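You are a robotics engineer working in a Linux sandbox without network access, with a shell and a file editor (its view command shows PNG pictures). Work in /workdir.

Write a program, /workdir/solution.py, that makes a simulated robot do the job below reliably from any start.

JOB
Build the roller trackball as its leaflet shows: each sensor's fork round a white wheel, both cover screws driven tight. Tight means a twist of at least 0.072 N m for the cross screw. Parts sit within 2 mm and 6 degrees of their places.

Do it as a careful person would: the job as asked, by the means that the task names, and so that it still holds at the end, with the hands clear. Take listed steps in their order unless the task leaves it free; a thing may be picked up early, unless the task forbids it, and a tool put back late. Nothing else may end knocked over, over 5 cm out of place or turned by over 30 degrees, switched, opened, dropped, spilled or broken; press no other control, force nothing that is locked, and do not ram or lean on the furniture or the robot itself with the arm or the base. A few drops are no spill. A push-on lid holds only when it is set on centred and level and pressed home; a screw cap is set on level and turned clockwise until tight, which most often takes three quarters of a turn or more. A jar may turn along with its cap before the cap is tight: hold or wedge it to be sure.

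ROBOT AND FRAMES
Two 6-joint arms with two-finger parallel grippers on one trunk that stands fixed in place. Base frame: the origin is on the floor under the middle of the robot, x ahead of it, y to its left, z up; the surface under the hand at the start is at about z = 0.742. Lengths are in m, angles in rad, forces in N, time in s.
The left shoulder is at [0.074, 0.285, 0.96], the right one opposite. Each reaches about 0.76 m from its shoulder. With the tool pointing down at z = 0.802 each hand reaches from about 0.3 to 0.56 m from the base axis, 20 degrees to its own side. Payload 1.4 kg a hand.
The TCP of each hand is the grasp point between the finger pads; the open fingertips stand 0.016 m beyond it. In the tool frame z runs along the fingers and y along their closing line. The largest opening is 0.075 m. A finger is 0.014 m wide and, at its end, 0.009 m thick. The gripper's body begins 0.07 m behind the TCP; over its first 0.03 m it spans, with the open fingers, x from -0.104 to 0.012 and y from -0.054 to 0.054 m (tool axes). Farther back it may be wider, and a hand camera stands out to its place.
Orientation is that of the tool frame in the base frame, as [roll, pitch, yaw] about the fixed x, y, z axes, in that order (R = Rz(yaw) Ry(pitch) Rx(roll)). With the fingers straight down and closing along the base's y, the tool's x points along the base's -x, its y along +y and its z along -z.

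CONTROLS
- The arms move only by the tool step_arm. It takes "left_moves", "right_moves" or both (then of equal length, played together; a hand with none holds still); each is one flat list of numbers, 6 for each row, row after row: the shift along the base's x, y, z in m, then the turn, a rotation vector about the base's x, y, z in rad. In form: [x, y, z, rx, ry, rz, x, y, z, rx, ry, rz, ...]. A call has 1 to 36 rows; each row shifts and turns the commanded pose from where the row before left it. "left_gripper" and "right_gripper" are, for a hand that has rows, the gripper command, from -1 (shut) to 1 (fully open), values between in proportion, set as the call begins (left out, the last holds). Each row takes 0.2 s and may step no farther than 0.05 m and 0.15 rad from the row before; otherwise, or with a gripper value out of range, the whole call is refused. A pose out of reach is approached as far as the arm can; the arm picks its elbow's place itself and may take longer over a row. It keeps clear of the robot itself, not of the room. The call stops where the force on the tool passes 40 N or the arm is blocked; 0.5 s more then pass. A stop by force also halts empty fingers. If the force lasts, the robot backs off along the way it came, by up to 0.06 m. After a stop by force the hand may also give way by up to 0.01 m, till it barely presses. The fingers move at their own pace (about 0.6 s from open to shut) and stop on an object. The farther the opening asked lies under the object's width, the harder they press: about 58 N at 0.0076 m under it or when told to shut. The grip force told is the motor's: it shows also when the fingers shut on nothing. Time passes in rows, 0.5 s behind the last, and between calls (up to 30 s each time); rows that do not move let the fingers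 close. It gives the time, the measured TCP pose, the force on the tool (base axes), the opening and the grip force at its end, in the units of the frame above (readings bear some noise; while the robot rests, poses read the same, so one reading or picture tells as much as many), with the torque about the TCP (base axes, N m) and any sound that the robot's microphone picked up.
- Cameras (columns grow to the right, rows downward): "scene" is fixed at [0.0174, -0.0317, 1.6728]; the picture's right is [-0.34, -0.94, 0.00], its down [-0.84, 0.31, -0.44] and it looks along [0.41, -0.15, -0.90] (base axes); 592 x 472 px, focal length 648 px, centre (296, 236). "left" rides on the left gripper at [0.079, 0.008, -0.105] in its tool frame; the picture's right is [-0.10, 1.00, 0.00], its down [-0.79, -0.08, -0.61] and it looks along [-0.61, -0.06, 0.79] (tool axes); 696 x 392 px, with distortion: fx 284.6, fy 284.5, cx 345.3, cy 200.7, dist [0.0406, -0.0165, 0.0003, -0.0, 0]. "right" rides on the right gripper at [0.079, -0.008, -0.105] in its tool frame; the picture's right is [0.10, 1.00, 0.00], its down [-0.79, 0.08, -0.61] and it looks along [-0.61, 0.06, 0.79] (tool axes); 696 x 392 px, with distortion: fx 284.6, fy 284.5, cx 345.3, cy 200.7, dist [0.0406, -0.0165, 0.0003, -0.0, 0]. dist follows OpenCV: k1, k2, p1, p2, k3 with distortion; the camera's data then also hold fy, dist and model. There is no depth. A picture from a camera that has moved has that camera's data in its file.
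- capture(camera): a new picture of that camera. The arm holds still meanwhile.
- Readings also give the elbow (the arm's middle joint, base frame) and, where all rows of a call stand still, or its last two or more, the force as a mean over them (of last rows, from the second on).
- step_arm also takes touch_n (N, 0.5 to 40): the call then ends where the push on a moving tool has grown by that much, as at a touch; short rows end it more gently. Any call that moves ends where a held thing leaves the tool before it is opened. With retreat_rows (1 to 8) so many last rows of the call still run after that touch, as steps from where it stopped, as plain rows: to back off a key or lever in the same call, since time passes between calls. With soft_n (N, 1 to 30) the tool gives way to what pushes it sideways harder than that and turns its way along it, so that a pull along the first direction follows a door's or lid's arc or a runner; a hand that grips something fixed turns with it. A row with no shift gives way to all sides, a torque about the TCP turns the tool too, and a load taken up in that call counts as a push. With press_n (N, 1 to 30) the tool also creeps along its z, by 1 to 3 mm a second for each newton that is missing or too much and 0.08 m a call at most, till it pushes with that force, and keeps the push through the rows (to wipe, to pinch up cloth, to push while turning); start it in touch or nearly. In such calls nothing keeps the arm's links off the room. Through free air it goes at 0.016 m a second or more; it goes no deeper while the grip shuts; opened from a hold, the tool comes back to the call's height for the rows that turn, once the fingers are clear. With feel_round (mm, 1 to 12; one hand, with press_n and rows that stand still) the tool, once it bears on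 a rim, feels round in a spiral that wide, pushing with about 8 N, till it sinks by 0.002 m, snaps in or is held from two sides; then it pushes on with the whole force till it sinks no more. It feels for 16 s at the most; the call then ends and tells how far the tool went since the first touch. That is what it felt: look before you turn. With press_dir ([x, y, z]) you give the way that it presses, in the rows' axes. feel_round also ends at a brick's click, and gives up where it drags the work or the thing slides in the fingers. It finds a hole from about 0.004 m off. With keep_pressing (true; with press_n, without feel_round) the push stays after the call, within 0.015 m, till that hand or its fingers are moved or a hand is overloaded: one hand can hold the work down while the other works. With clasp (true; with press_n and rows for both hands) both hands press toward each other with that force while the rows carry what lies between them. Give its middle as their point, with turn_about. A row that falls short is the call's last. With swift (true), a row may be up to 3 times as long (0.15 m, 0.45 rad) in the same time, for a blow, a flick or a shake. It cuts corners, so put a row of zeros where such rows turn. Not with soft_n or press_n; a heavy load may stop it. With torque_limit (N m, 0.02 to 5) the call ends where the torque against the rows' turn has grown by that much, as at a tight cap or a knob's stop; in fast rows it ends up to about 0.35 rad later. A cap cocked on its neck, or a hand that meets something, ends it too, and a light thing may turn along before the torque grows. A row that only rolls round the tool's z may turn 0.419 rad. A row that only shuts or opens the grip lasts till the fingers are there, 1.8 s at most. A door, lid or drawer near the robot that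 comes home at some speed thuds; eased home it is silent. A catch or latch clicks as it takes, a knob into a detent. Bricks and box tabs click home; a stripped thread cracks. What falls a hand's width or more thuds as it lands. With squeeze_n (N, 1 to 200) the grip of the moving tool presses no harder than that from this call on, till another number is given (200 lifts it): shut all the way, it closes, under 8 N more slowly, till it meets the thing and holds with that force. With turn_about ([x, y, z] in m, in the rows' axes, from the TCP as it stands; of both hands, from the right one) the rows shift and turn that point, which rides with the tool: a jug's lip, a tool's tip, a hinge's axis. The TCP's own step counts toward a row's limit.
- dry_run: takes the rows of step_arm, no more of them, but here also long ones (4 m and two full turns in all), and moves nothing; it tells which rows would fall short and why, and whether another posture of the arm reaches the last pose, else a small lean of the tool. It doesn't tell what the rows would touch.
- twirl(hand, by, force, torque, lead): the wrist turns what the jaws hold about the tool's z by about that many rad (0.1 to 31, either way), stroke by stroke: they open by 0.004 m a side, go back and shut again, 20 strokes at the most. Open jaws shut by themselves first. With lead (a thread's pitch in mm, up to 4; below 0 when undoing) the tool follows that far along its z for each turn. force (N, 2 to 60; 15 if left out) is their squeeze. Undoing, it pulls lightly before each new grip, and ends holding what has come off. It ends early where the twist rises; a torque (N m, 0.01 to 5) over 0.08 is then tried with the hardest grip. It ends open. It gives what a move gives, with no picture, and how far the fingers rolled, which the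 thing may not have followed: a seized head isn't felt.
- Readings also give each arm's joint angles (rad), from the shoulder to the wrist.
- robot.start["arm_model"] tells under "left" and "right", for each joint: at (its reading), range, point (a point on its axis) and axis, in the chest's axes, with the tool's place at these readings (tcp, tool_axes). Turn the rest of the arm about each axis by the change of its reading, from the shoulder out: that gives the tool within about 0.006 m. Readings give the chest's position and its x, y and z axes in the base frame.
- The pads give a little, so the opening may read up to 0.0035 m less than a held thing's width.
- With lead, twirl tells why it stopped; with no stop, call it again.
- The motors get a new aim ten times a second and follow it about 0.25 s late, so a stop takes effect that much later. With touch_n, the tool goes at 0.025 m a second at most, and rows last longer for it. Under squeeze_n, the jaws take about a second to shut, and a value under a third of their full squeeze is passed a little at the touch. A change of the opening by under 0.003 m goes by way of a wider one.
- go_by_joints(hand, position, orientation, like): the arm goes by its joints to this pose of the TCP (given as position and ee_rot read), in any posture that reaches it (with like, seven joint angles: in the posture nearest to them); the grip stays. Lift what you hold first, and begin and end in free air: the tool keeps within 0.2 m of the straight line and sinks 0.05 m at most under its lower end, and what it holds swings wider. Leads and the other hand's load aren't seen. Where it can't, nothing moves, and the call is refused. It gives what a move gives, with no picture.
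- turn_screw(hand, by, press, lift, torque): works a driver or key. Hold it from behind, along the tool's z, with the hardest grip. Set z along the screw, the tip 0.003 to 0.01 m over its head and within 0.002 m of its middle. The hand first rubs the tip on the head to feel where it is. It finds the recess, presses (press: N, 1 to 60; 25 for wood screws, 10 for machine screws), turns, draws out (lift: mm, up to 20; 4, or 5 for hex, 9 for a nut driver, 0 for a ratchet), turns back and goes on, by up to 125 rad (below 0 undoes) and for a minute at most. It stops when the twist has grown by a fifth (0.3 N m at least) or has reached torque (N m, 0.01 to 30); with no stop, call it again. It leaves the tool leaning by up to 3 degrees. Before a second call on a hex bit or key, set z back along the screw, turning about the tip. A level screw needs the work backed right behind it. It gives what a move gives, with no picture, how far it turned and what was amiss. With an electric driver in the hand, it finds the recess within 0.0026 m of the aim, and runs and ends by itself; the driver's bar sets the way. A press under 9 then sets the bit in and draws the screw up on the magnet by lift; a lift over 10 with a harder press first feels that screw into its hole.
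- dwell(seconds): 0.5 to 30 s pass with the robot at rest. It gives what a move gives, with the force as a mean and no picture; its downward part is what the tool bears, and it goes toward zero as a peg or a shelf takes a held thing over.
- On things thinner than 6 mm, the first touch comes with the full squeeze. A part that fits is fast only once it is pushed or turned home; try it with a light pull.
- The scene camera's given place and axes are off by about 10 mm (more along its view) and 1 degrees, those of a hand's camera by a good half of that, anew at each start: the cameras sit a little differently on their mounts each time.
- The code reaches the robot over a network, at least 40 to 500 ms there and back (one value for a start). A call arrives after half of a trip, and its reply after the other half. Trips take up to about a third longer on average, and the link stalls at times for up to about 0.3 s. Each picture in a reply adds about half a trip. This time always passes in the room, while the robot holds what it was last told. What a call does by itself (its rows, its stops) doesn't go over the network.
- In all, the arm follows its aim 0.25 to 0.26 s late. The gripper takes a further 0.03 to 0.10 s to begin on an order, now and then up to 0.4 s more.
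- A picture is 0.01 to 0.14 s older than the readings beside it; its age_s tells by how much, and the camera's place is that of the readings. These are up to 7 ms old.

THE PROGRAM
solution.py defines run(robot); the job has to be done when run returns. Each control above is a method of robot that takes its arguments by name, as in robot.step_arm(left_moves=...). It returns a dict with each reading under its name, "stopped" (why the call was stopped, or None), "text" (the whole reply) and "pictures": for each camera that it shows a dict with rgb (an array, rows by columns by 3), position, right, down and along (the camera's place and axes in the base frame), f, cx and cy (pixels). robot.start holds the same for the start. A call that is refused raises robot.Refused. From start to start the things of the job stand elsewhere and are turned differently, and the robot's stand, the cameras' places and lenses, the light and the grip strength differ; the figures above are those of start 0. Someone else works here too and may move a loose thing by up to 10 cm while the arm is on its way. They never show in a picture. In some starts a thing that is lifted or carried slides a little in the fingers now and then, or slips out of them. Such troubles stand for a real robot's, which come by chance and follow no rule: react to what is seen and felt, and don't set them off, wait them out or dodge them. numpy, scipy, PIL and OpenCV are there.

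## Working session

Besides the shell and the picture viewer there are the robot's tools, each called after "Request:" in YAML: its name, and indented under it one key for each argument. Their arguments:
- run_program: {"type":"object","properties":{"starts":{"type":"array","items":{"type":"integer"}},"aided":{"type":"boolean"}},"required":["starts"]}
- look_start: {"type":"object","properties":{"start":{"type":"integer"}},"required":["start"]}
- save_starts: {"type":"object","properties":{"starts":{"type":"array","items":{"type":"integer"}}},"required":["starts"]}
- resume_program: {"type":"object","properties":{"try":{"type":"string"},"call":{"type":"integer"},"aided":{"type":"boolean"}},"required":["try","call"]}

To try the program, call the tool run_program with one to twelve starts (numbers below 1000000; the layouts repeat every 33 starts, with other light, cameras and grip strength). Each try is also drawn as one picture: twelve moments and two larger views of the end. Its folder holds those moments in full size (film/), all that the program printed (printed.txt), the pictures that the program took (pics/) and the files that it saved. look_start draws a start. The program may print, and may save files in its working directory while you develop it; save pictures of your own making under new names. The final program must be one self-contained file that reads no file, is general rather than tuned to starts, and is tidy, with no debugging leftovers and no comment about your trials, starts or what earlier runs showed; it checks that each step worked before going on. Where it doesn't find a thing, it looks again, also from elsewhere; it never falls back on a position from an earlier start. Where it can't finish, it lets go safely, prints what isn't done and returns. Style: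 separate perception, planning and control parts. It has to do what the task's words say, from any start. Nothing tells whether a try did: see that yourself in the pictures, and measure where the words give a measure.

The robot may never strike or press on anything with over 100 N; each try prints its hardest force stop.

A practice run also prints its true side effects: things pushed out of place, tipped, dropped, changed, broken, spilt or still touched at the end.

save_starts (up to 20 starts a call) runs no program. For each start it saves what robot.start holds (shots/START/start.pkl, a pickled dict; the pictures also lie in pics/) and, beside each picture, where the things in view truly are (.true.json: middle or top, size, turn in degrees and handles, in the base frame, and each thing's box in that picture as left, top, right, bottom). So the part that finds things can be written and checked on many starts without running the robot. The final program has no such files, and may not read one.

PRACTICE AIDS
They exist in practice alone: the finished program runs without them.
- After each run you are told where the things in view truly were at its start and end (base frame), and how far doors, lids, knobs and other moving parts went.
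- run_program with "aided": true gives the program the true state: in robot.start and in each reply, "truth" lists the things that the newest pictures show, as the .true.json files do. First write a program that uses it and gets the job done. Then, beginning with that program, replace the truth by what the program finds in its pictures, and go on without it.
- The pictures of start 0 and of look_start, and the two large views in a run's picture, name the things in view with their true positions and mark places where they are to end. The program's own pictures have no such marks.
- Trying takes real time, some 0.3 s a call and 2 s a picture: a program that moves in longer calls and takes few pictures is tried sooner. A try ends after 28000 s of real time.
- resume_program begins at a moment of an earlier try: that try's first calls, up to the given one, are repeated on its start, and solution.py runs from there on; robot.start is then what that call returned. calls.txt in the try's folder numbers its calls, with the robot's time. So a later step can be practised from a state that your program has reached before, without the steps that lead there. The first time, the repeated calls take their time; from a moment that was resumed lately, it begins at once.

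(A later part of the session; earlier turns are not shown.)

```bash
cd /workdir && cat src/j_handle.py
```

```text
def spiral(attempt, spacing):
    """Where to aim, beside the believed place, after some attempts that have missed."""
    return spacing * np.sqrt(attempt) * np.array([np.cos(2.4 * attempt), np.sin(2.4 * attempt), 0])


def is_seated(part, frame):
    """Whether a pose in the housing's frame is, near enough, that of a part's seat."""
    return np.linalg.norm(apply(frame, part.shape.corners) - apply(part.seat, part.shape.corners), axis=1).max() < 3 * MM


class Missing(Trouble):
    """A thing is not where it was believed to be."""

    def __init__(self, thing):
        super().__init__(f"the {thing.name} is not where it was expected")
        thing.lost = True


class Handler:
    """The skills that the steps of the job are made of: looking, taking, fitting and laying down."""

    OUTLOOKS = dict(right=[(0.25, -0.34, 0.97, 0, -14), (0.33, -0.34, 0.97, 0, 0), (0.41, -0.34, 0.97, 0, 17),
                           (0.41, -0.13, 0.97, 0, 17), (0.33, -0.13, 0.96, 0, 0), (0.25, -0.13, 0.97, 0, -14)],
                    left=[(0.25, 0.12, 0.97, 0, -14), (0.33, 0.12, 0.96, 0, 0), (0.41, 0.12, 0.97, 0, 17)])
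    PARKS = dict(left=tool_down(0.25, 0.42, 0.98, 20), right=tool_down(0.26, -0.34, 0.98))
    MEETING = flat(0.40, 0.07, 60 * DEG, 0.9) @ turn(y=25 * DEG) @ turn(x=-20 * DEG)
    RUN_UPS = dict(left=0.06, right=0.1)
    OFFERED = np.array([4 * MM, 4 * MM, 4 * MM, 1 * DEG, 1.5 * DEG, 1.5 * DEG])
    IN_JAWS = np.array([0.6 * MM, 0.15 * MM, 0.6 * MM, 0.4 * DEG, 0.6 * DEG, 0.4 * DEG])
    SLIPPED = np.array([3 * MM, 0.3 * MM, 3 * MM, 1 * DEG, 5 * DEG, 1 * DEG])
    COCKED = np.array([0.6 * MM, 0.3 * MM, 0.6 * MM, 10 * DEG, 4 * DEG, 0.4 * DEG])
    IN_SEAT = np.array([1.2 * MM, 1.2 * MM, 1.0 * MM, 1.5 * DEG, 1.5 * DEG, 2 * DEG])

    def __init__(self, robot):
        self.world = World(robot.start)
        self.things = self.world.things
        self.survey = Survey(self.world)
        self.planner = Planner(self.world, self.survey)
        self.arms = {name: Arm(robot, self.world, name) for name in HANDS}
        self.surveys = 0

    def travel(self, arm, goal, opening=None):
        """Takes a hand to a pose by a clear way."""
        arm.swing(self.planner.way(arm.hand, arm.chain.solve(goal)), opening)

    def regain(self, arm):
        """After a trouble: notes whether the hand has lost its load, and brings it into free air."""
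        thing = arm.held()
        if thing and arm.hand.opening < 0.55 * thing.grip.width:
            thing.hand_over(None)
            thing.lost = True
        if arm.adrift or arm.hand.where()[2, 3] < TABLE + 0.07:
            arm.swing([self.planner.lifted(arm.hand, arm.hand.joints(), 0.05)])
        if arm.adrift:
            arm.resync()

    def park(self, arm):
        if np.linalg.norm(gap_between(arm.hand.where(), self.PARKS[arm.name])[:3]) > 0.04:
            self.travel(arm, self.PARKS[arm.name], None if arm.held() else 0.075)

    def use(self, hand):
        """The arm of a hand, once the other arm is out of its way."""
        self.park(self.arms[self.world.other(hand).name])
        return self.arms[hand.name]

    def look_around(self):
        """Surveys the table with both hand cameras, from other places each time."""
        views, (aside, swivel) = [], [(0, 0), (0.04, 20), (0.02, -20)][self.surveys % 3]
        self.surveys += 1
        for name, outlooks in self.OUTLOOKS.items():
            arm = self.use(self.world.hands[name])
            for x, y, z, yaw, pitch in outlooks:
                goal = arm.chain.tool_at(arm.hand.true_of(arm.chain.solve(tool_down(x, y + aside, z, yaw + swivel, pitch))))
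                self.travel(arm, goal, None if arm.held() else 0.075)
                views.append(arm.view())
        self.survey.take_in(views)

    def look(self, arm, wanted=None):
        """Takes a picture and learns from the large things that it shows, and last from a wanted thing on the table."""
        view = arm.view()
        self.world.age(view)
        for thing in self.survey.landmarks():
            if thing is not wanted and not thing.lost and view.shows(apply(thing.where(), thing.shape.points)).mean() > 0.45:
                self.world.observe(view, thing, least=0.53)
        if wanted:
            self.world.observe(view, wanted, least=0.4, plenty=200)
        return view

    def locate(self, arm, thing, insist=True):
        """Looks at a thing that lies on the table or on another thing; a glinting screw is placed by what bears it."""
        view = self.look(arm, thing.root())
        if thing.root() not in view.seen and insist:
            raise Missing(thing.root())
        if thing.carrier and thing.shape is not SCREW and not self.world.inspect(view, thing, self.IN_SEAT) and insist:
            raise Missing(thing)

    def check_held(self, view, thing, fresh=False):
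        """Measures how a thing sits in the jaws, and returns whether it shows; once that is known, only a clear slip counts."""
        pivot, believed = inverse(thing.frame) @ spot(0, 0, 11), inverse(view.camera()) @ thing.where()
        firm, loose = (adjoint(pivot) @ np.diag(spread ** 2) @ adjoint(pivot).T
                       for spread in (self.IN_JAWS, self.COCKED if thing.shape is SCREW else self.SLIPPED))
        if thing.shape is SCREW:
            fit = max((self.world.match(view, thing, loose, believed @ pivot @ turn(x=sideways * DEG, y=forward * DEG) @ inverse(pivot))
                       for sideways in (0, -6, 6, -12, 12, -18, 18) for forward in (0, -10, 10)), key=lambda fit: fit.count)
        else:
            near, far = self.world.match(view, thing, firm), self.world.match(view, thing, loose)
            fit = far if far.count > 1.35 * near.count and far.share > 0.5 else near
        fit = fit if fit.share > 0.3 else Fit(believed)
        step = step_of(inverse(believed) @ fit.frame)
        if fresh or step @ fit.information @ step > 80:
            # A single camera tells poorly how far away a small thing is.
            depth = np.r_[unit(inverse(fit.frame)[:3, 3]) * 2 * MM, 0, 0, 0]
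            thing.correct(step)
            self.world.enrol(thing, np.linalg.inv(np.linalg.inv(loose) + fit.information / 4) + np.outer(depth, depth))
        return fit.share > 0

    def take(self, hand, thing, grip, lift=Planner.HOVER):
        """Picks a thing up, and checks that it is in the hand."""
        if thing.carrier is hand:
            return
        arm, carrier = self.use(hand), thing.carrier
        if carrier is None:
            self.world.loosen(thing, [1 * MM, 1 * MM, 0, 0, 0, 0.5 * DEG])
        self.travel(arm, shift(z=Planner.HOVER) @ thing.where() @ grip.frame, grip.opening)
        self.locate(arm, thing)
        arm.slide(shift(z=14 * MM) @ thing.where() @ grip.frame, thing.where() @ grip.frame)
        self.locate(arm, thing, insist=False)
        arm.trim(thing.where() @ grip.frame, np.array([0, 0, 11 * MM]), 20 * MM, 0.35 * MM if thing.shape is SCREW else 0.6 * MM)
        if not arm.grasp(grip):
            arm.rise(Planner.HOVER)
            grip.cost += 2
            raise Missing(thing)
        if carrier:
            self.world.loosen(thing.root(), [1 * MM, 1 * MM, 0, 0, 0, 0.5 * DEG])
        start = hand.where()
        thing.hold(hand, grip, thing.where())
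        self.world.enrol(thing, self.IN_JAWS)
        arm.slide(shift(z=8 * MM) @ start, shift(z=lift) @ start)
        if thing.shape is not SCREW and not self.check_held(arm.view(), thing, fresh=True):
            arm.slide(shift(z=6 * MM) @ start, start, pace=3 * MM)
            self.release(arm, thing, carrier)
            grip.cost += 4
            raise Trouble(f"the {thing.name} did not sit in the hand as expected")

    def release(self, arm, thing, carrier):
        """Opens the jaws and lifts the hand off a thing."""
        arm.set_jaws(thing.grip.opening)
        if carrier is None:
            thing.frame, thing.carrier = levelled(thing.where(), LYING_DRIVER if thing.shape is DRIVER else np.eye(4)), None
            self.world.set_down(thing, 2 * MM)
        else:
            thing.hand_over(carrier)
        arm.slide(shift(z=14 * MM) @ arm.hand.where(), shift(z=Planner.HOVER) @ arm.hand.where())

    def lay_down(self, thing, place, lift=Planner.HOVER):
        """Sets a held thing down on the table, and looks where it has come to lie."""
        arm = self.use(thing.carrier)
        self.travel(arm, shift(z=lift) @ place @ inverse(thing.frame))
        self.check_held(self.look(arm), thing)
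        goal = place @ inverse(thing.frame)
        arm.slide(shift(z=4 * MM) @ goal)
        arm.slide(shift(z=-1 * MM) @ goal, pace=1.5 * MM, push=1.0)
        self.release(arm, thing, None)
        self.locate(arm, thing)

    def watchers(self, arm, tip, drop):
        """An arm that holds a thing over the housing, and the other arm if that can be brought to watch from the side."""
        helper = self.arms[self.world.other(arm.hand).name]
        for tool in itertools.islice(self.planner.side_views(arm.held(), tip, drop), 0, 12, 3):
            try:
                stations = self.planner.way(helper.hand, helper.chain.solve(tool))
            except Trouble:
                continue
            helper.swing(stations, 0.075)
            return [arm, helper]
        return [arm]

    def watch_housing(self, arms):
        """Pictures of the housing from some arms; one of them has to show it."""
        housing = self.things["housing"]
        views = [self.look(arm, housing) for arm in arms]
        if not any(housing in view.seen for view in views):
            raise Missing(housing)
        return views

    def align(self, arms, fresh):
        """Measures where the thing that the first of some arms holds is over the housing."""
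        thing, (own, *others) = arms[0].held(), self.watch_housing(arms)
        if fresh or thing.shape is not SCREW:
            self.check_held(own, thing, fresh)
        for view in others:
            self.world.cross_check(view, thing)

    def insert(self, thing, seat, rim, hover, lean):
        """Lowers a held part from a height into its seat in the housing; past the seat's rim it leans to its back."""
        arm, housing = self.use(thing.carrier), self.things["housing"]
        size, depth = np.ptp(thing.shape.corners, axis=0)[:2].max() / 2, min(rim + 0.5 * MM, 4.5 * MM)
        lean = lean * (housing.where() @ seat)[:3, 1]

        def goal(height, aside=0.0):
            return pose(height * UP + aside) @ housing.where() @ seat @ inverse(thing.frame)

        def tip():
            return apply(thing.frame, [0, 0, thing.shape.corners[:, 2].min()])

        def above_seat():
            return (inverse(housing.where() @ seat) @ thing.where())[2, 3]

        self.travel(arm, goal(hover))
        arms = self.watchers(arm, tip(), hover)
        for attempt in range(7):
            self.align(arms, fresh=True)
            aside = spiral(attempt, 0.55 * MM) - 0.2 * lean
            arm.slide(goal(rim + 8 * MM), arm.poised(goal(rim, aside), 3.5 * MM))
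            self.align(arms, fresh=False)
            arm.trim(goal(rim, aside), tip(), size, 0.35 * MM, landing=True)
            arm.land(goal(rim, aside), tip(), depth, 1.0)
            self.world.loosen(housing, [0.7 * MM, 0.7 * MM, 0, 0, 0, 0.5 * DEG])
            if above_seat() < max(rim - 0.45 * depth, 2.3 * MM):
                leaning = pose(lean) @ arm.hand.where()
                arm.slide(leaning, shift(z=-above_seat() - 1 * MM) @ leaning, pace=2 * MM, push=4.0)
                if above_seat() < max(0.25 * rim, 2 * MM):
                    self.release(arm, thing, housing)
                    thing.frame = thing.seat = seat
                    return self.check_seats(arms, [thing])
            arm.rise(hover - above_seat())
        raise Trouble(f"the {thing.name} does not go into its seat")

    def check_seats(self, arms, parts):
        """Looks whether some parts sit in their seats."""
        views = self.watch_housing(arms)
        for part in parts:
            looks = [(self.world.match(view, part, self.IN_SEAT / 2), self.world.match(view, part, self.IN_SEAT * 3), view) for view in views]
            near, far, view = max(looks, key=lambda look: look[1].count)
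            frame = inverse(part.carrier.where()) @ view.camera() @ far.frame
            if far.count > 1.35 * near.count and far.share > 0.5 and not is_seated(part, frame):
                part.frame, part.seat = frame, None
                raise Trouble(f"the {part.name} is not in its seat")
            if max(look[0].share for look in looks) < 0.33 and part.shape is not SCREW:
                raise Missing(part)

    def pass_over(self, thing, grip):
        """Hands a thing from one hand to the other in the air."""
        giver = self.use(thing.carrier)
        taker = self.arms[self.world.other(giver.hand).name]
        self.travel(giver, self.MEETING @ inverse(thing.frame))
        self.check_held(giver.view(), thing)
        offered = Thing(thing.name, thing.shape, thing.where())
        self.world.enrol(offered, self.OFFERED)

        def approach(distance):
            return offered.where() @ grip.frame @ shift(z=-distance)

        self.travel(taker, approach(self.RUN_UPS[taker.name]), grip.opening)
        for distance in (0.45 * self.RUN_UPS[taker.name], 0, None):
            view = taker.view()
            self.world.age(view)
            if not self.world.observe(view, offered, least=0.35):
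                taker.slide(approach(self.RUN_UPS[taker.name]))
                raise Trouble(f"the {taker.name} hand does not see the {thing.name} where it is offered")
            if distance is not None:
                taker.slide(approach(distance + 8 * MM), approach(distance))
        taker.trim(approach(0), np.zeros(3), 60 * MM, 1 * MM)
        if not taker.grasp(grip):
            taker.slide(approach(self.RUN_UPS[taker.name]))
            raise Trouble(f"the jaws did not close on the {thing.name} as expected")
        giver.set_jaws(thing.grip.opening)
        thing.hold(taker.hand, grip, offered.where())
        giver.slide(giver.hand.where() @ shift(z=-self.RUN_UPS[giver.name]))
        self.park(giver)
        self.check_held(taker.view(), thing, fresh=True)


class Screwing:
    """Drives one screw with the held screwdriver, half a turn at a stroke, until the wrist's roll lags behind its command."""

    RECESS, PITCH, PRESS = 2.8 * MM, 0.8 * MM, 7.0
    RISING_LAG, TIGHT_LAG = 0.03, 0.044
    SEATED = 48.1 * MM

    def __init__(self, handler, screw):
        self.handler, self.screw, self.driver = handler, screw, handler.things["screwdriver"]
        self.arm = handler.use(self.driver.carrier)
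        self.misses = 0

    def tip(self):
        return apply(self.driver.frame, DRIVER_TIP)

    def offset(self):
        """Where the tip is, from the bottom of the screw's recess."""
        return apply(self.driver.where(), DRIVER_TIP) - self.screw.where()[:3, 3] + self.RECESS * UP

    def goal(self, height):
        """The tool's pose at the start of a stroke, with the tip at a height over the screw's head."""
        place = self.screw.where()[:3, 3] + spiral(self.misses, 0.7 * MM) + height * UP
        return self.handler.planner.driving(self.arm.hand, self.tip(), place)

    def run(self):
        arm, handler = self.arm, self.handler
        handler.travel(arm, self.goal(0.02))
        arms = handler.watchers(arm, self.tip(), 0.02)
        handler.align(arms, fresh=True)
        arm.slide(arm.poised(self.goal(0), 4 * MM))
        handler.align(arms, fresh=False)
        handler.use(arm.hand)
        for stroke in range(40):
            if stroke:
                handler.check_held(handler.look(arm, self.screw.carrier) if self.misses else arm.view(), self.driver)
            arm.trim(self.goal(-0.5 * MM), self.tip(), 0.02, 0.6 * MM, landing=True)
            tight = self.stroke()
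            if tight or self.misses > 11:
                break
            self.go_back()
        arm.rise(0.02)
        if not tight:
            raise Trouble(f"the {self.screw.name} does not come tight")

    def stroke(self):
        """Sets the bit in, turns it and learns where the recess is; returns whether the screw came tight."""
        arm, screw = self.arm, self.screw
        arm.send(arm.lead(arm.dip(self.goal(-self.RECESS - 0.5 * MM), self.tip()))[0])
        commands = arm.half_turn(self.tip(), self.PRESS, self.PITCH)
        arm.send(commands[:3])
        start, done, lag = self.offset(), 3, 0.0

        def on_head():
            offset = self.offset()
            return offset[2] > -2.2 * MM and np.linalg.norm(start[:2]) < 3.5 * MM and np.linalg.norm((offset - start)[:2]) < 8 * MM

        while done < len(commands) and lag < self.TIGHT_LAG and on_head():
            rows = commands[done:done + (4 if lag < self.RISING_LAG else 1)]
            arm.send([*rows, rows[-1]])
            done, lag = done + len(rows), rows[-1][5] - arm.hand.read[5]
        depth, engaged = self.offset()[2], on_head() and self.offset()[2] < 1.2 * MM
        if on_head():
            sunk = (depth - self.RECESS * (not engaged) - self.PITCH / 2) / 2
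            screw.frame = shift(z=max(sunk, self.SEATED - 1.5 * MM - screw.frame[2, 3])) @ screw.frame
        if engaged and start[2] < 1.5 * MM:
            screw.frame, self.misses = pose(0.6 * (start * [1, 1, 0]) @ screw.carrier.where()[:3, :3]) @ screw.frame, 0
        self.misses += not engaged
        arm.follow([arm.hand.joints()])
        return engaged and lag >= self.TIGHT_LAG and screw.frame[2, 3] < self.SEATED + 2 * MM

    def go_back(self):
        """Draws the bit out and turns it back."""
        arm = self.arm
        if self.misses:
            arm.rise(self.RECESS + 6 * MM - self.offset()[2])
        else:
            arm.follow(arm.dip(self.goal(4 * MM), self.tip()))
        angle = arm.chain.solve(self.goal(0))[5] - arm.hand.joints()[5]
        path = list(arm.orbit(self.tip(), np.linspace(0, angle, int(abs(angle) / 0.14) + 2)))
        if self.misses:
            path += arm.line([arm.poised(self.goal(0), 4 * MM)], 6 * MM, arm.chain.tool_at(path[-1]))
        arm.follow(path)
```

```bash
cd /workdir && cat dev/harness.py dev/trailer.py dev/build.sh; cat tmp/mock.out; nproc; free -g
```

```text
"""Dev wrapper: logs replies and fits, checkpoints each step, resumes from a checkpoint."""
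import sys,pickle,time,traceback,io,numpy as np,os
def dump(g,obj,f):
    shapes={id(v):k for k,v in g.items() if isinstance(v,g['Shape'])}
    class P(pickle.Pickler):
        def persistent_id(s,o):
            if isinstance(o,g['Shape']) and id(o) in shapes: return 'g:'+shapes[id(o)]
            if isinstance(o,type) and g.get(o.__name__) is o and o.__module__==g['Shape'].__module__: return 'g:'+o.__name__
            if isinstance(o,Tap): return 'robot'
            if isinstance(o,g['View']): return 'none'
    P(f,protocol=4).dump(obj)
def load(g,f,robot=None):
    class U(pickle.Unpickler):
        def persistent_load(s,k): return robot if k=='robot' else None if k=='none' else g[k[2:]]
    job=U(f).load()
    if hasattr(job,'survey') and not hasattr(job,'surveys'):   # a checkpoint from before run 038
        st=pickle.load(open('/workdir/shots/0/start.pkl','rb'));job.surveys=1;S=job.survey;C=g['CHART']
        for n,h in job.world.hands.items(): h.first_picture=g['Picture'](st['pictures'][n])
        S.wall=C.places((0,np.median(S.bare[slice(*C.cells([(0.3,0),(0.5,0)])[0])].argmax(1))))[1]
        if 'driver' in job.things: job.things['screwdriver']=job.things.pop('driver');job.things['screwdriver'].name='screwdriver'
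        for t in job.things.values():
            t.lost=getattr(t,'lost',False)
            if t.carrier is job.things.get('housing'): t.seat=t.frame
    return job
class Tap:
    def __init__(s,robot,calls=0): s.robot=robot;s.start=robot.start;s.Refused=robot.Refused;s.calls=calls;s.log=[];s.pics=0;s.t=0
    def __getattr__(s,n):
        def f(**k):
            r=getattr(s.robot,n)(**k);s.calls+=1;s.t=r.get('time',s.t)
            if n=='capture': s.pics+=1
            s.log.append((s.calls,n,k,r))
            if n not in('capture','step_arm') or r.get('stopped'): say(f"#{s.calls} {n}: {r.get('stopped')} "+str({a:b for a,b in r.items() if not a.startswith(('left_','right_','chest')) and a not in('text','pictures','stopped','truth')})[:500])
            return r
        return f
OUT=[]
def say(*a): OUT.append(' '.join(map(str,a)));open('trace.txt','a').write(OUT[-1]+'\n')
def watch(g,tap,fits):
    np.set_printoptions(precision=1,suppress=True,linewidth=200);MM=1e-3;DEG=np.pi/180
    def six(v): return '['+' '.join(f'{x:.1f}' for x in v/np.array([MM]*3+[DEG]*3))+']'
    g['six']=six;g['say']=say
    def pr(*a):
        say(f'!! #{tap.calls}',*a);print(f'#{tap.calls}',*a)
        if sys.exc_info()[0]: say(''.join(traceback.format_tb(sys.exc_info()[2])[1:]))
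    g['print']=pr
    W=g['World'];A=g['Arm'];H=g['Handler']
    def wrap(C,n,after,before=None):
        o=getattr(C,n);o=getattr(o,'orig',o)
        def f(*a,**k):
            b=before(*a,**k) if before else None
            try: r=o(*a,**k)
            except Exception:
                if n in('check_held','check_seats'): after(None,b,*a,**k)
                raise
            after(r,b,*a,**k);return r
        f.orig=o;setattr(C,n,f)
    last={};recent=[]
    def m(r,b,s,view,thing,spread,start=None):
        recent.append(r);back=g['inverse'](view.camera());last.update(fit=r,guess=back@thing.where(),bodies=s.bodies(view,thing),up=back[:3,2],spread=spread)
    wrap(W,'match',m)
    def note(kind):
        def f(r,b,s,view,thing,*a,**k):
            F=last['fit'];c=getattr(view,'call',0)
            say(f"  #{c} {kind} {thing.name} {'ok' if r else 'FAIL'} {F.share:.2f} n{F.count:.0f} {six(g['step_of'](g['inverse'](last['guess'])@F.frame))}")
            keep(view,thing,F.frame)
        return f
    def keep(view,thing,frame):
            fits.append(dict(call=getattr(view,'call',0),name=thing.name,shape=thing.shape,frame=frame,guess=last['guess'],spread=last['spread'],up=last['up'],bodies=[(x if x.materials[0]!='finger' else ('jaws',float(np.abs(x.pieces[0][0][:,1]).min()*2+.1)),y) for x,y in last['bodies']],gain=view.hand.gain,hand=view.hand.name))
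    def side(r,b,s,view,thing):
        d=g['step_of'](g['inverse'](b[1])@g['inverse'](s.things['housing'].where())@thing.where())
        say(f"  #{view.call} SIDE {thing.name} {'ok' if r else 'FAIL'} in tool {six(g['step_of'](b[2]@thing.frame@g['inverse'](b[0])@g['inverse'](b[2])))} vs housing {six(d)}")
    wrap(W,'cross_check',side,lambda s,view,thing:(thing.frame,g['inverse'](s.things['housing'].where())@thing.where(),g['spot'](0,0,-11)))
    def seats(r,b,s,arms,parts):
        n=2*len(arms)*len(parts);say('  seats '+' '.join(p.name for p in parts)+': '+' | '.join(f'{x.share:.2f} n{x.count:.0f}' for x in recent[-n:]))
    wrap(H,'check_seats',seats)
    wrap(W,'observe',note('obs'));wrap(W,'inspect',note('ins'))
    def held(r,b,s,view,thing,*a,**k):
        d=g['step_of'](b[1]@thing.frame@g['inverse'](b[0])@g['inverse'](b[1]));say(f"  #{view.call} held {thing.name} "+' | '.join(f'{x.share:.2f} n{x.count:.0f}' for x in (recent[-2:] if thing.shape is not g['SCREW'] else [max(recent[-21:],key=lambda f:f.count)]))+(f' -> {six(d)}' if np.abs(d).max()>1e-9 else ''));keep(view,thing,g['inverse'](view.camera())@thing.where())
    wrap(H,'check_held',held,lambda s,view,thing,*a,**k:(thing.frame,g['spot'](0,0,-11)))
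    wrap(A,'view',lambda r,b,s:setattr(r,'call',tap.calls))
    def fo(r,b,s,path,push=0.,opening=None):
        e=g['gap_between'](s.chain.tool_at(path[-1]),s.hand.where());say(f"  #{tap.calls} {s.name[0]} move{len(path)}{' push' if push else ''} err {six(e)} at {s.hand.where()[:3,3]/MM}")
    wrap(A,'follow',fo)
    wrap(A,'set_jaws',lambda r,b,s,o,**k:say(f"  #{tap.calls} jaws {o} -> {s.hand.opening/MM:.1f} {tap.log[-1][3].get(s.name+'_finger_force')}N"))
    def rel(s,arm,thing,carrier): 
        if carrier is not None: say(f"  release {thing.name} at {six(g['step_of'](g['inverse'](carrier.where())@thing.where()))}")
    wrap(H,'release',lambda *a,**k:0,rel)
    wrap(H,'take',lambda *a,**k:0,lambda s,hand,thing,grip,*a,**k:say(f"  take {thing.name} {hand.name} tool z {(thing.where()@grip.frame)[:3,2].round(2).tolist()} x {(thing.where()@grip.frame)[:3,0].round(2).tolist()}"))
    S=g['Screwing']
    def st(r,b,s):
        L=[x for x in tap.log if x[0]>b[0]];T=[t for t in L[-1][3].get('truth',[]) if 'screw' in t['name'] and 'driver' not in t['name']]
        say(f"  #{tap.calls} STROKE {r} aimed {b[1]/MM} "+' '.join(sent[b[2]:])+f" head {s.screw.frame[:3,3]/MM} open {s.arm.hand.opening/MM:.1f} "+str([(t['centre'][2],t['yaw']) for t in T]))
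        cur.clear()
    sent=[];cur=[]
    wrap(S,'stroke',st,lambda s:(cur.append(s),(tap.calls,s.offset(),len(sent)))[1])
    wrap(A,'send',lambda r,b,s,c,**k:sent.append(f"{(c[-1][5]-s.hand.read[5])*1e3:.0f}"+str(cur[0].offset()/MM).replace('  ',' ')) if cur else 0)
    wrap(g['Survey'],'identify',lambda r,b,s,view,shape,place,*a:say(f'  #{view.call} identify {place/MM} {r.share:.2f} n{r.count:.0f}'))
def run(g,robot,resume=None,stop=99,extra=None,skip=()):
    t0=time.time();fits=[];first=0;i=-1;name=''
    if resume:
        calls=int(os.path.basename(resume).split('_')[2][:-4]);first=int(os.path.basename(resume).split('_')[1])
        tap=Tap(robot,calls);job=load(g,open(resume,'rb'),tap);job.survey.views=[]
    else: tap=Tap(robot);job=g['Job'](tap)
    watch(g,tap,fits)
    try:
        for i,(name,step) in enumerate(job.steps()):
            if i<first or i in skip: continue
            with open(f'ck_{i}_{tap.calls}.pkl','wb') as f: dump(g,job,f)
            if i>=stop: break
            say(f'== {i} {name} (call {tap.calls}, t {tap.t:.0f}, real {time.time()-t0:.0f})')
            if not job.attempt(name,step): raise RuntimeError('gave up')
        else:
            with open(f'ck_{max(i+1,first)}_{tap.calls}.pkl','wb') as f: dump(g,job,f)
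        if extra: exec(open(extra).read(),dict(g,job=job,tap=tap))
        print(f'reached the end: {tap.calls} calls, {tap.pics} pictures, t {tap.t:.0f}, real {time.time()-t0:.0f}')
    except Exception as e:
        say(traceback.format_exc());print('FAILED in',i,name,repr(e)[:200],'call',tap.calls)
    finally:
        with open('end.pkl','wb') as f: dump(g,job,f)
        with open('fits.pkl','wb') as f: dump(g,fits,f)
        import cv2
        for c,n,k,r in tap.log:
            for p in r.get('pictures',{}).values(): p['rgb']=cv2.imencode('.png',p['rgb'])[1] if p['rgb'].ndim==3 else p['rgb']
        pickle.dump(([{k:v for k,v in tap.start.items()}],tap.log),open('log.pkl','wb'))


# ---- development only ----
import sys as _sys
_sys.path.insert(0, "/workdir/dev")
import harness as _harness
def run(robot):
    _harness.run(globals(), robot, **_DEV)
#!/bin/bash
# usage: dev/build.sh 'dict(resume=...,stop=...)'   (no argument: dev build from the start)
cd /workdir; cat src/[a-y]_*.py dev/trailer.py > solution.py; echo "_DEV = ${1:-dict()}" >> solution.py; python -m py_compile solution.py && python -m pyflakes solution.py 2>/dev/null | grep -v "import" | head
0 | (0.33,-0.14,115) calls 165 rows 2358 stand 6 cpu 61 | r:hou r:enc r:enc r:idl r:sen r:sen r:bal r:cov r:scr r:scr l:scr
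2
               total        used        free      shared  buff/cache   available
Mem:               3           0           3           0           0           3
Swap:              0           0           0
```

```bash
cd /workdir && cat dev/mock.py; cat dev/layout.py; cat dev/ed.py; cat tmp/pics.py; cat tmp/multi.py; cat dev/showfit.py
```

```text
"""Runs the job offline on perfect perception and no contact: catches code errors and planning dead ends.
usage: mock.py [first_step:last_step] 5 7 036_start3 ...   (a number = layout from the truth, a run = its surveyed beliefs)"""
import sys;sys.path.insert(0,'/workdir/dev')
import lib,harness,layout as LY,time,traceback
from lib import *
g=vars(lib)
class Robot:
    class Refused(Exception): pass
    def __init__(s,start): s.start=start;s.calls=0;s.rows=0;s.stand=1
    def bind(s,job): s.job=job;s.cmd={n:a.command for n,a in job.arms.items()};s.read={n:a.hand.read for n,a in job.arms.items()};s.w={n:a.hand.opening for n,a in job.arms.items()}
    def reply(s):
        r=dict(stopped=None);s.calls+=1
        for n,a in s.job.arms.items():
            T=a.chain.tool_at(s.read[n]);r[n+'_position']=T[:3,3];r[n+'_ee_rot']=Rotation.from_matrix(T[:3,:3]).as_euler('xyz');r[n+'_width']=s.w[n]
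        return r
    def step_arm(s,**k):
        for n,a in s.job.arms.items():
            for row in np.reshape(k.get(n+'_moves',[]),(-1,6)):
                assert np.linalg.norm(row[:3])<=.05 and np.linalg.norm(row[3:])<=.15;s.rows+=1
                s.cmd[n]=moved_by(s.cmd[n],row);q=a.chain.solve(s.cmd[n]);c,b=np.array([Arm.CENTRES,Arm.BANDS])+a.loaded(q[None])[0];q=q-c-a.bearing(q[None])[0]
                s.read[n]=np.clip(s.read[n],q-b,q+b)
                P=apply(s.cmd[n],hand_skin(n,round(s.w[n]/MM)));s.stand=min(getattr(s,'stand',1),np.maximum(P[:,0]-.17,P[:,2]-.862).min())
            if n+'_gripper' in k: s.w[n]=.0375*(k[n+'_gripper']+1)
        return s.reply()
    def go_by_joints(s,**k): return s.reply()
def grasp(s,grip): s.robot.w[s.name]=grip.width-MM;s.set_jaws(None);return True
Arm.grasp=grasp
Arm.view=lambda s:View(s.hand,s.hand.first_picture)
Arm.pressing=lambda s,force,joints,point=None:np.zeros_like(joints)
World.match=lambda s,view,thing,spread,start=None:Fit(inverse(view.camera())@thing.where(),np.diag(1/np.square([3e-4]*3+[5e-3]*3)),.8,300)
Screwing.stroke=lambda s:(s.arm.send(s.arm.half_turn(s.tip(),0,0)),setattr(s,'n',getattr(s,'n',0)+1),s.n>1)[2]
def make(a):
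    if '_' in a:
        R=Robot(None);job=harness.load(g,open(glob.glob(f'/workdir/runs/{a}/ck_1_*.pkl')[0],'rb'),R)
    else:
        R=Robot(shot(int(a)));job=Job(R);W,S,P=LY.layout(int(a));job.things.clear();job.things.update(W.things);job.survey.heights,job.survey.bare,job.survey.wall=S.heights,S.bare,S.wall
        for t in W.things.values():
            if t.carrier is None: job.world.set_down(t)
    R.bind(job);return job,R
if __name__=='__main__':
    A=sys.argv[1:];lo,hi=map(int,A.pop(0).split(':')) if ':' in A[0] else (1,99)
    for a in A:
        job,R=make(a);t0=time.time();notes=[];g['print']=lambda *x:notes.append(' '.join(x)[:90])
        ot,ow=job.take,job.watchers;seq=[]
        job.take=lambda h,t,*x:(seq.append(h.name[0]+':'+t.name[:3]) if t.carrier is not h else 0,ot(h,t,*x))[1]
        job.watchers=lambda *x:(lambda r:(seq.append('SOLO') if len(r)<2 else 0,r)[1])(ow(*x))
        try:
            for i,(n,step) in enumerate(job.steps()):
                if lo<=i<=hi and not job.attempt(n,step): notes.append('GAVE UP');break
        except Exception: notes.append(traceback.format_exc()[-700:])
        H=job.things['housing'].where()
        print(a,f'({H[0,3]:.2f},{H[1,3]:.2f},{yaw_of(H)/DEG:.0f}) calls {R.calls} rows {R.rows} stand {R.stand/MM:.0f} cpu {time.time()-t0:.0f}',' '.join(seq),*dict.fromkeys(notes),sep=' | ',flush=True)
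from lib import *
def layout(s):
    """world + planner from the truth of a start"""
    st=shot(s);W=World(st);T=truths(s);S=Survey(W);N={t['name']:t for t in T}
    def put(n,sh,F): t=W.things[n]=Thing(n,sh,F);W.set_down(t);return t
    def fl(t): return flat(*t['centre'][:2],t['yaw']*DEG)
    put('housing',HOUSING,fl(N['trackball housing']));put('cover',COVER,fl(N['trackball cover']))
    if 'blue screwdriver' in N: put('screwdriver',DRIVER,fl(N['blue screwdriver'])@LYING_DRIVER)
    e=N.get('brass idler roller')
    R=levelled(flat(*e['centre'][:2],(e['yaw']+90)*DEG)@inverse(ROLLER_RESTS[2]))
    if np.sin(yaw_of(R))>0: R=levelled(flat(*e['centre'][:2],(e['yaw']-90)*DEG)@inverse(ROLLER_RESTS[2]))
    rest=put('rest',REST,R)
    for n,sh,f in zip(('encoder 1','encoder 2','idler','screw 1','screw 2'),(ENCODER,ENCODER,IDLER,SCREW,SCREW),ROLLER_RESTS+SCREW_RESTS): W.things[n]=Thing(n,sh,f,rest)
    put('ball',BALL,shift(*N['red ball']['centre']))
    for i,t in enumerate([t for t in T if 'sensor' in t['name']][:2]): put(f'sensor {i+1}',SENSOR,fl(t))
    P=CHART.places(np.indices(CHART.size).transpose(1,2,0));L=apply(inverse(R),np.dstack([P,P[...,:1]*0+TABLE]))
    S.heights=np.clip(2.75*(L[...,1]-.052-.06),0,.27)*(P[...,1]>R[1,3]-.3)
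    S.heights=np.maximum(S.heights,.06*((P[...,1]>.23)&(P[...,0]>.42)))
    for t in T:
        if 'tray' in t['name']: S.heights=np.maximum(S.heights,.04*(np.linalg.norm(P-t['centre'][:2],axis=2)<.035))
    S.bare=(S.heights==0)&(P[...,0]>W.things['housing'].frame[0,3]-.09)&(P[...,1]<.12)&(P[...,1]>-.5)
    S.wall=-.5
    return W,S,Planner(W,S)
def sub(f,a,b,n=1):
    f='/workdir/src/'+f if '/' not in f else f
    s=open(f).read();assert s.count(a)==n,(f,a,s.count(a));open(f,'w').write(s.replace(a,b))
def between(f,a,b,new):
    f='/workdir/src/'+f if '/' not in f else f
    s=open(f).read();i=s.index(a);j=s.index(b,i) if b else len(s);open(f,'w').write(s[:i]+new+s[j:])
def app(f,new): open('/workdir/src/'+f if '/' not in f else f,'a').write(new)
import sys,pickle,cv2,numpy as np
run=sys.argv[1];cs=[int(c) for c in sys.argv[2].split(',')];sc=float(sys.argv[3]) if len(sys.argv)>3 else 1
roi=[int(v) for v in sys.argv[4].split(',')] if len(sys.argv)>4 else None
S,L=pickle.load(open(f'/workdir/runs/{run}/log.pkl','rb'));ims=[]
for c,n,k,r in L:
    if c in cs and n=='capture':
        for p in r['pictures'].values():
            im=cv2.imdecode(p['rgb'],1)[...,::-1]
            if roi: im=im[roi[1]:roi[3],roi[0]:roi[2]]
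            im=cv2.resize((255*(im/255.)**.75).astype(np.uint8),None,fx=sc,fy=sc,interpolation=cv2.INTER_CUBIC);cv2.putText(im,f'#{c}',(2,14),0,.5,(0,255,255),1);ims.append(im)
h=max(i.shape[0] for i in ims);w=max(i.shape[1] for i in ims);cols=max(1,min(len(ims),1500//w));rows=-(-len(ims)//cols);M=np.zeros((rows*h,cols*w,3),np.uint8)
for k,i in enumerate(ims): M[k//cols*h:k//cols*h+i.shape[0],k%cols*w:k%cols*w+i.shape[1]]=i
cv2.imwrite('/workdir/tmp/v.png',M)
import sys;sys.path.insert(0,'/workdir/dev')
from showfit import *
# args: run:name:call ...
ims=[]
for a in sys.argv[1:]:
    r,n,c=a.split(':');show(r,[(n,int(c))],plain=True,out='/workdir/tmp/_m.png');ims.append(cv2.imread('/workdir/tmp/_m.png'))
cols=2 if max(i.shape[1] for i in ims)<=850 else 1
h=max(i.shape[0] for i in ims);w=max(i.shape[1] for i in ims);rows=-(-len(ims)//cols);M=np.zeros((rows*h,cols*w,3),np.uint8)
for k,i in enumerate(ims): M[k//cols*h:k//cols*h+i.shape[0],k%cols*w:k%cols*w+i.shape[1]]=i
cv2.imwrite('/workdir/tmp/v.png',M)
"""usage: showfit.py run name call,call,... [scale]: draws fits of a run"""
import sys;sys.path.insert(0,'/workdir/dev')
from lib import *
import harness
def loadrun(run):
    g=globals();F=harness.load(g,open(f'/workdir/runs/{run}/fits.pkl','rb'));S,L=pickle.load(open(f'/workdir/runs/{run}/log.pkl','rb'))
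    P={c:r['pictures'] for c,n,k,r in L if n=='capture'}
    def pic(f):
        d=dict(P[f['call']][f['hand']]);d['rgb']=cv2.imdecode(d['rgb'],1);return Picture(d,f['gain'])
    def bodies(f): return [(jaws(round(x[1]*2)/2) if isinstance(x,tuple) else x,y) for x,y in f['bodies']]
    return F,pic,bodies,L
def show(run,sel,scale=5,out='/workdir/tmp/v.png',pad=14,cols=4,plain=False):
    F,pic,bodies,L=loadrun(run);ims=[]
    for name,c in sel:
        for f in F:
            if f['call']==c and f['name'].startswith(name):
                p=pic(f);px=p.project(apply(f['frame'],f['shape'].corners));roi=[*np.maximum(px.min(0)-pad,0).astype(int),*(px.max(0)+pad).astype(int)]
                s=min(scale,420/max(roi[2]-roi[0],roi[3]-roi[1]))
                for n in ((0,1) if plain else (1,)):
                    im=draw(p,[(f['shape'],f['frame'],f['up'])]+bodies(f),s,roi,show=n) if n else cv2.resize((255*np.clip(p.rgb[roi[1]:roi[3],roi[0]:roi[2],::-1],0,1)**.7).astype(np.uint8),None,fx=s,fy=s,interpolation=cv2.INTER_CUBIC)
                    cv2.putText(im,f'#{c}',(2,14),0,.5,(0,255,255),1);ims.append(im)
                break
    h=max(i.shape[0] for i in ims);w=max(i.shape[1] for i in ims);cols=min(cols,len(ims));rows=-(-len(ims)//cols);M=np.zeros((rows*h,cols*w,3),np.uint8)
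    for k,i in enumerate(ims): M[k//cols*h:k//cols*h+i.shape[0],k%cols*w:k%cols*w+i.shape[1]]=i
    cv2.imwrite(out,M)
if __name__=='__main__':
    show(sys.argv[1],[(sys.argv[2],int(c)) for c in sys.argv[3].split(',')],plain=len(sys.argv)>4)
```

```bash
cd /workdir && dev/build.sh && tail -3 solution.py
```

```text
def run(robot):
    _harness.run(globals(), robot, **_DEV)
_DEV = dict()
```

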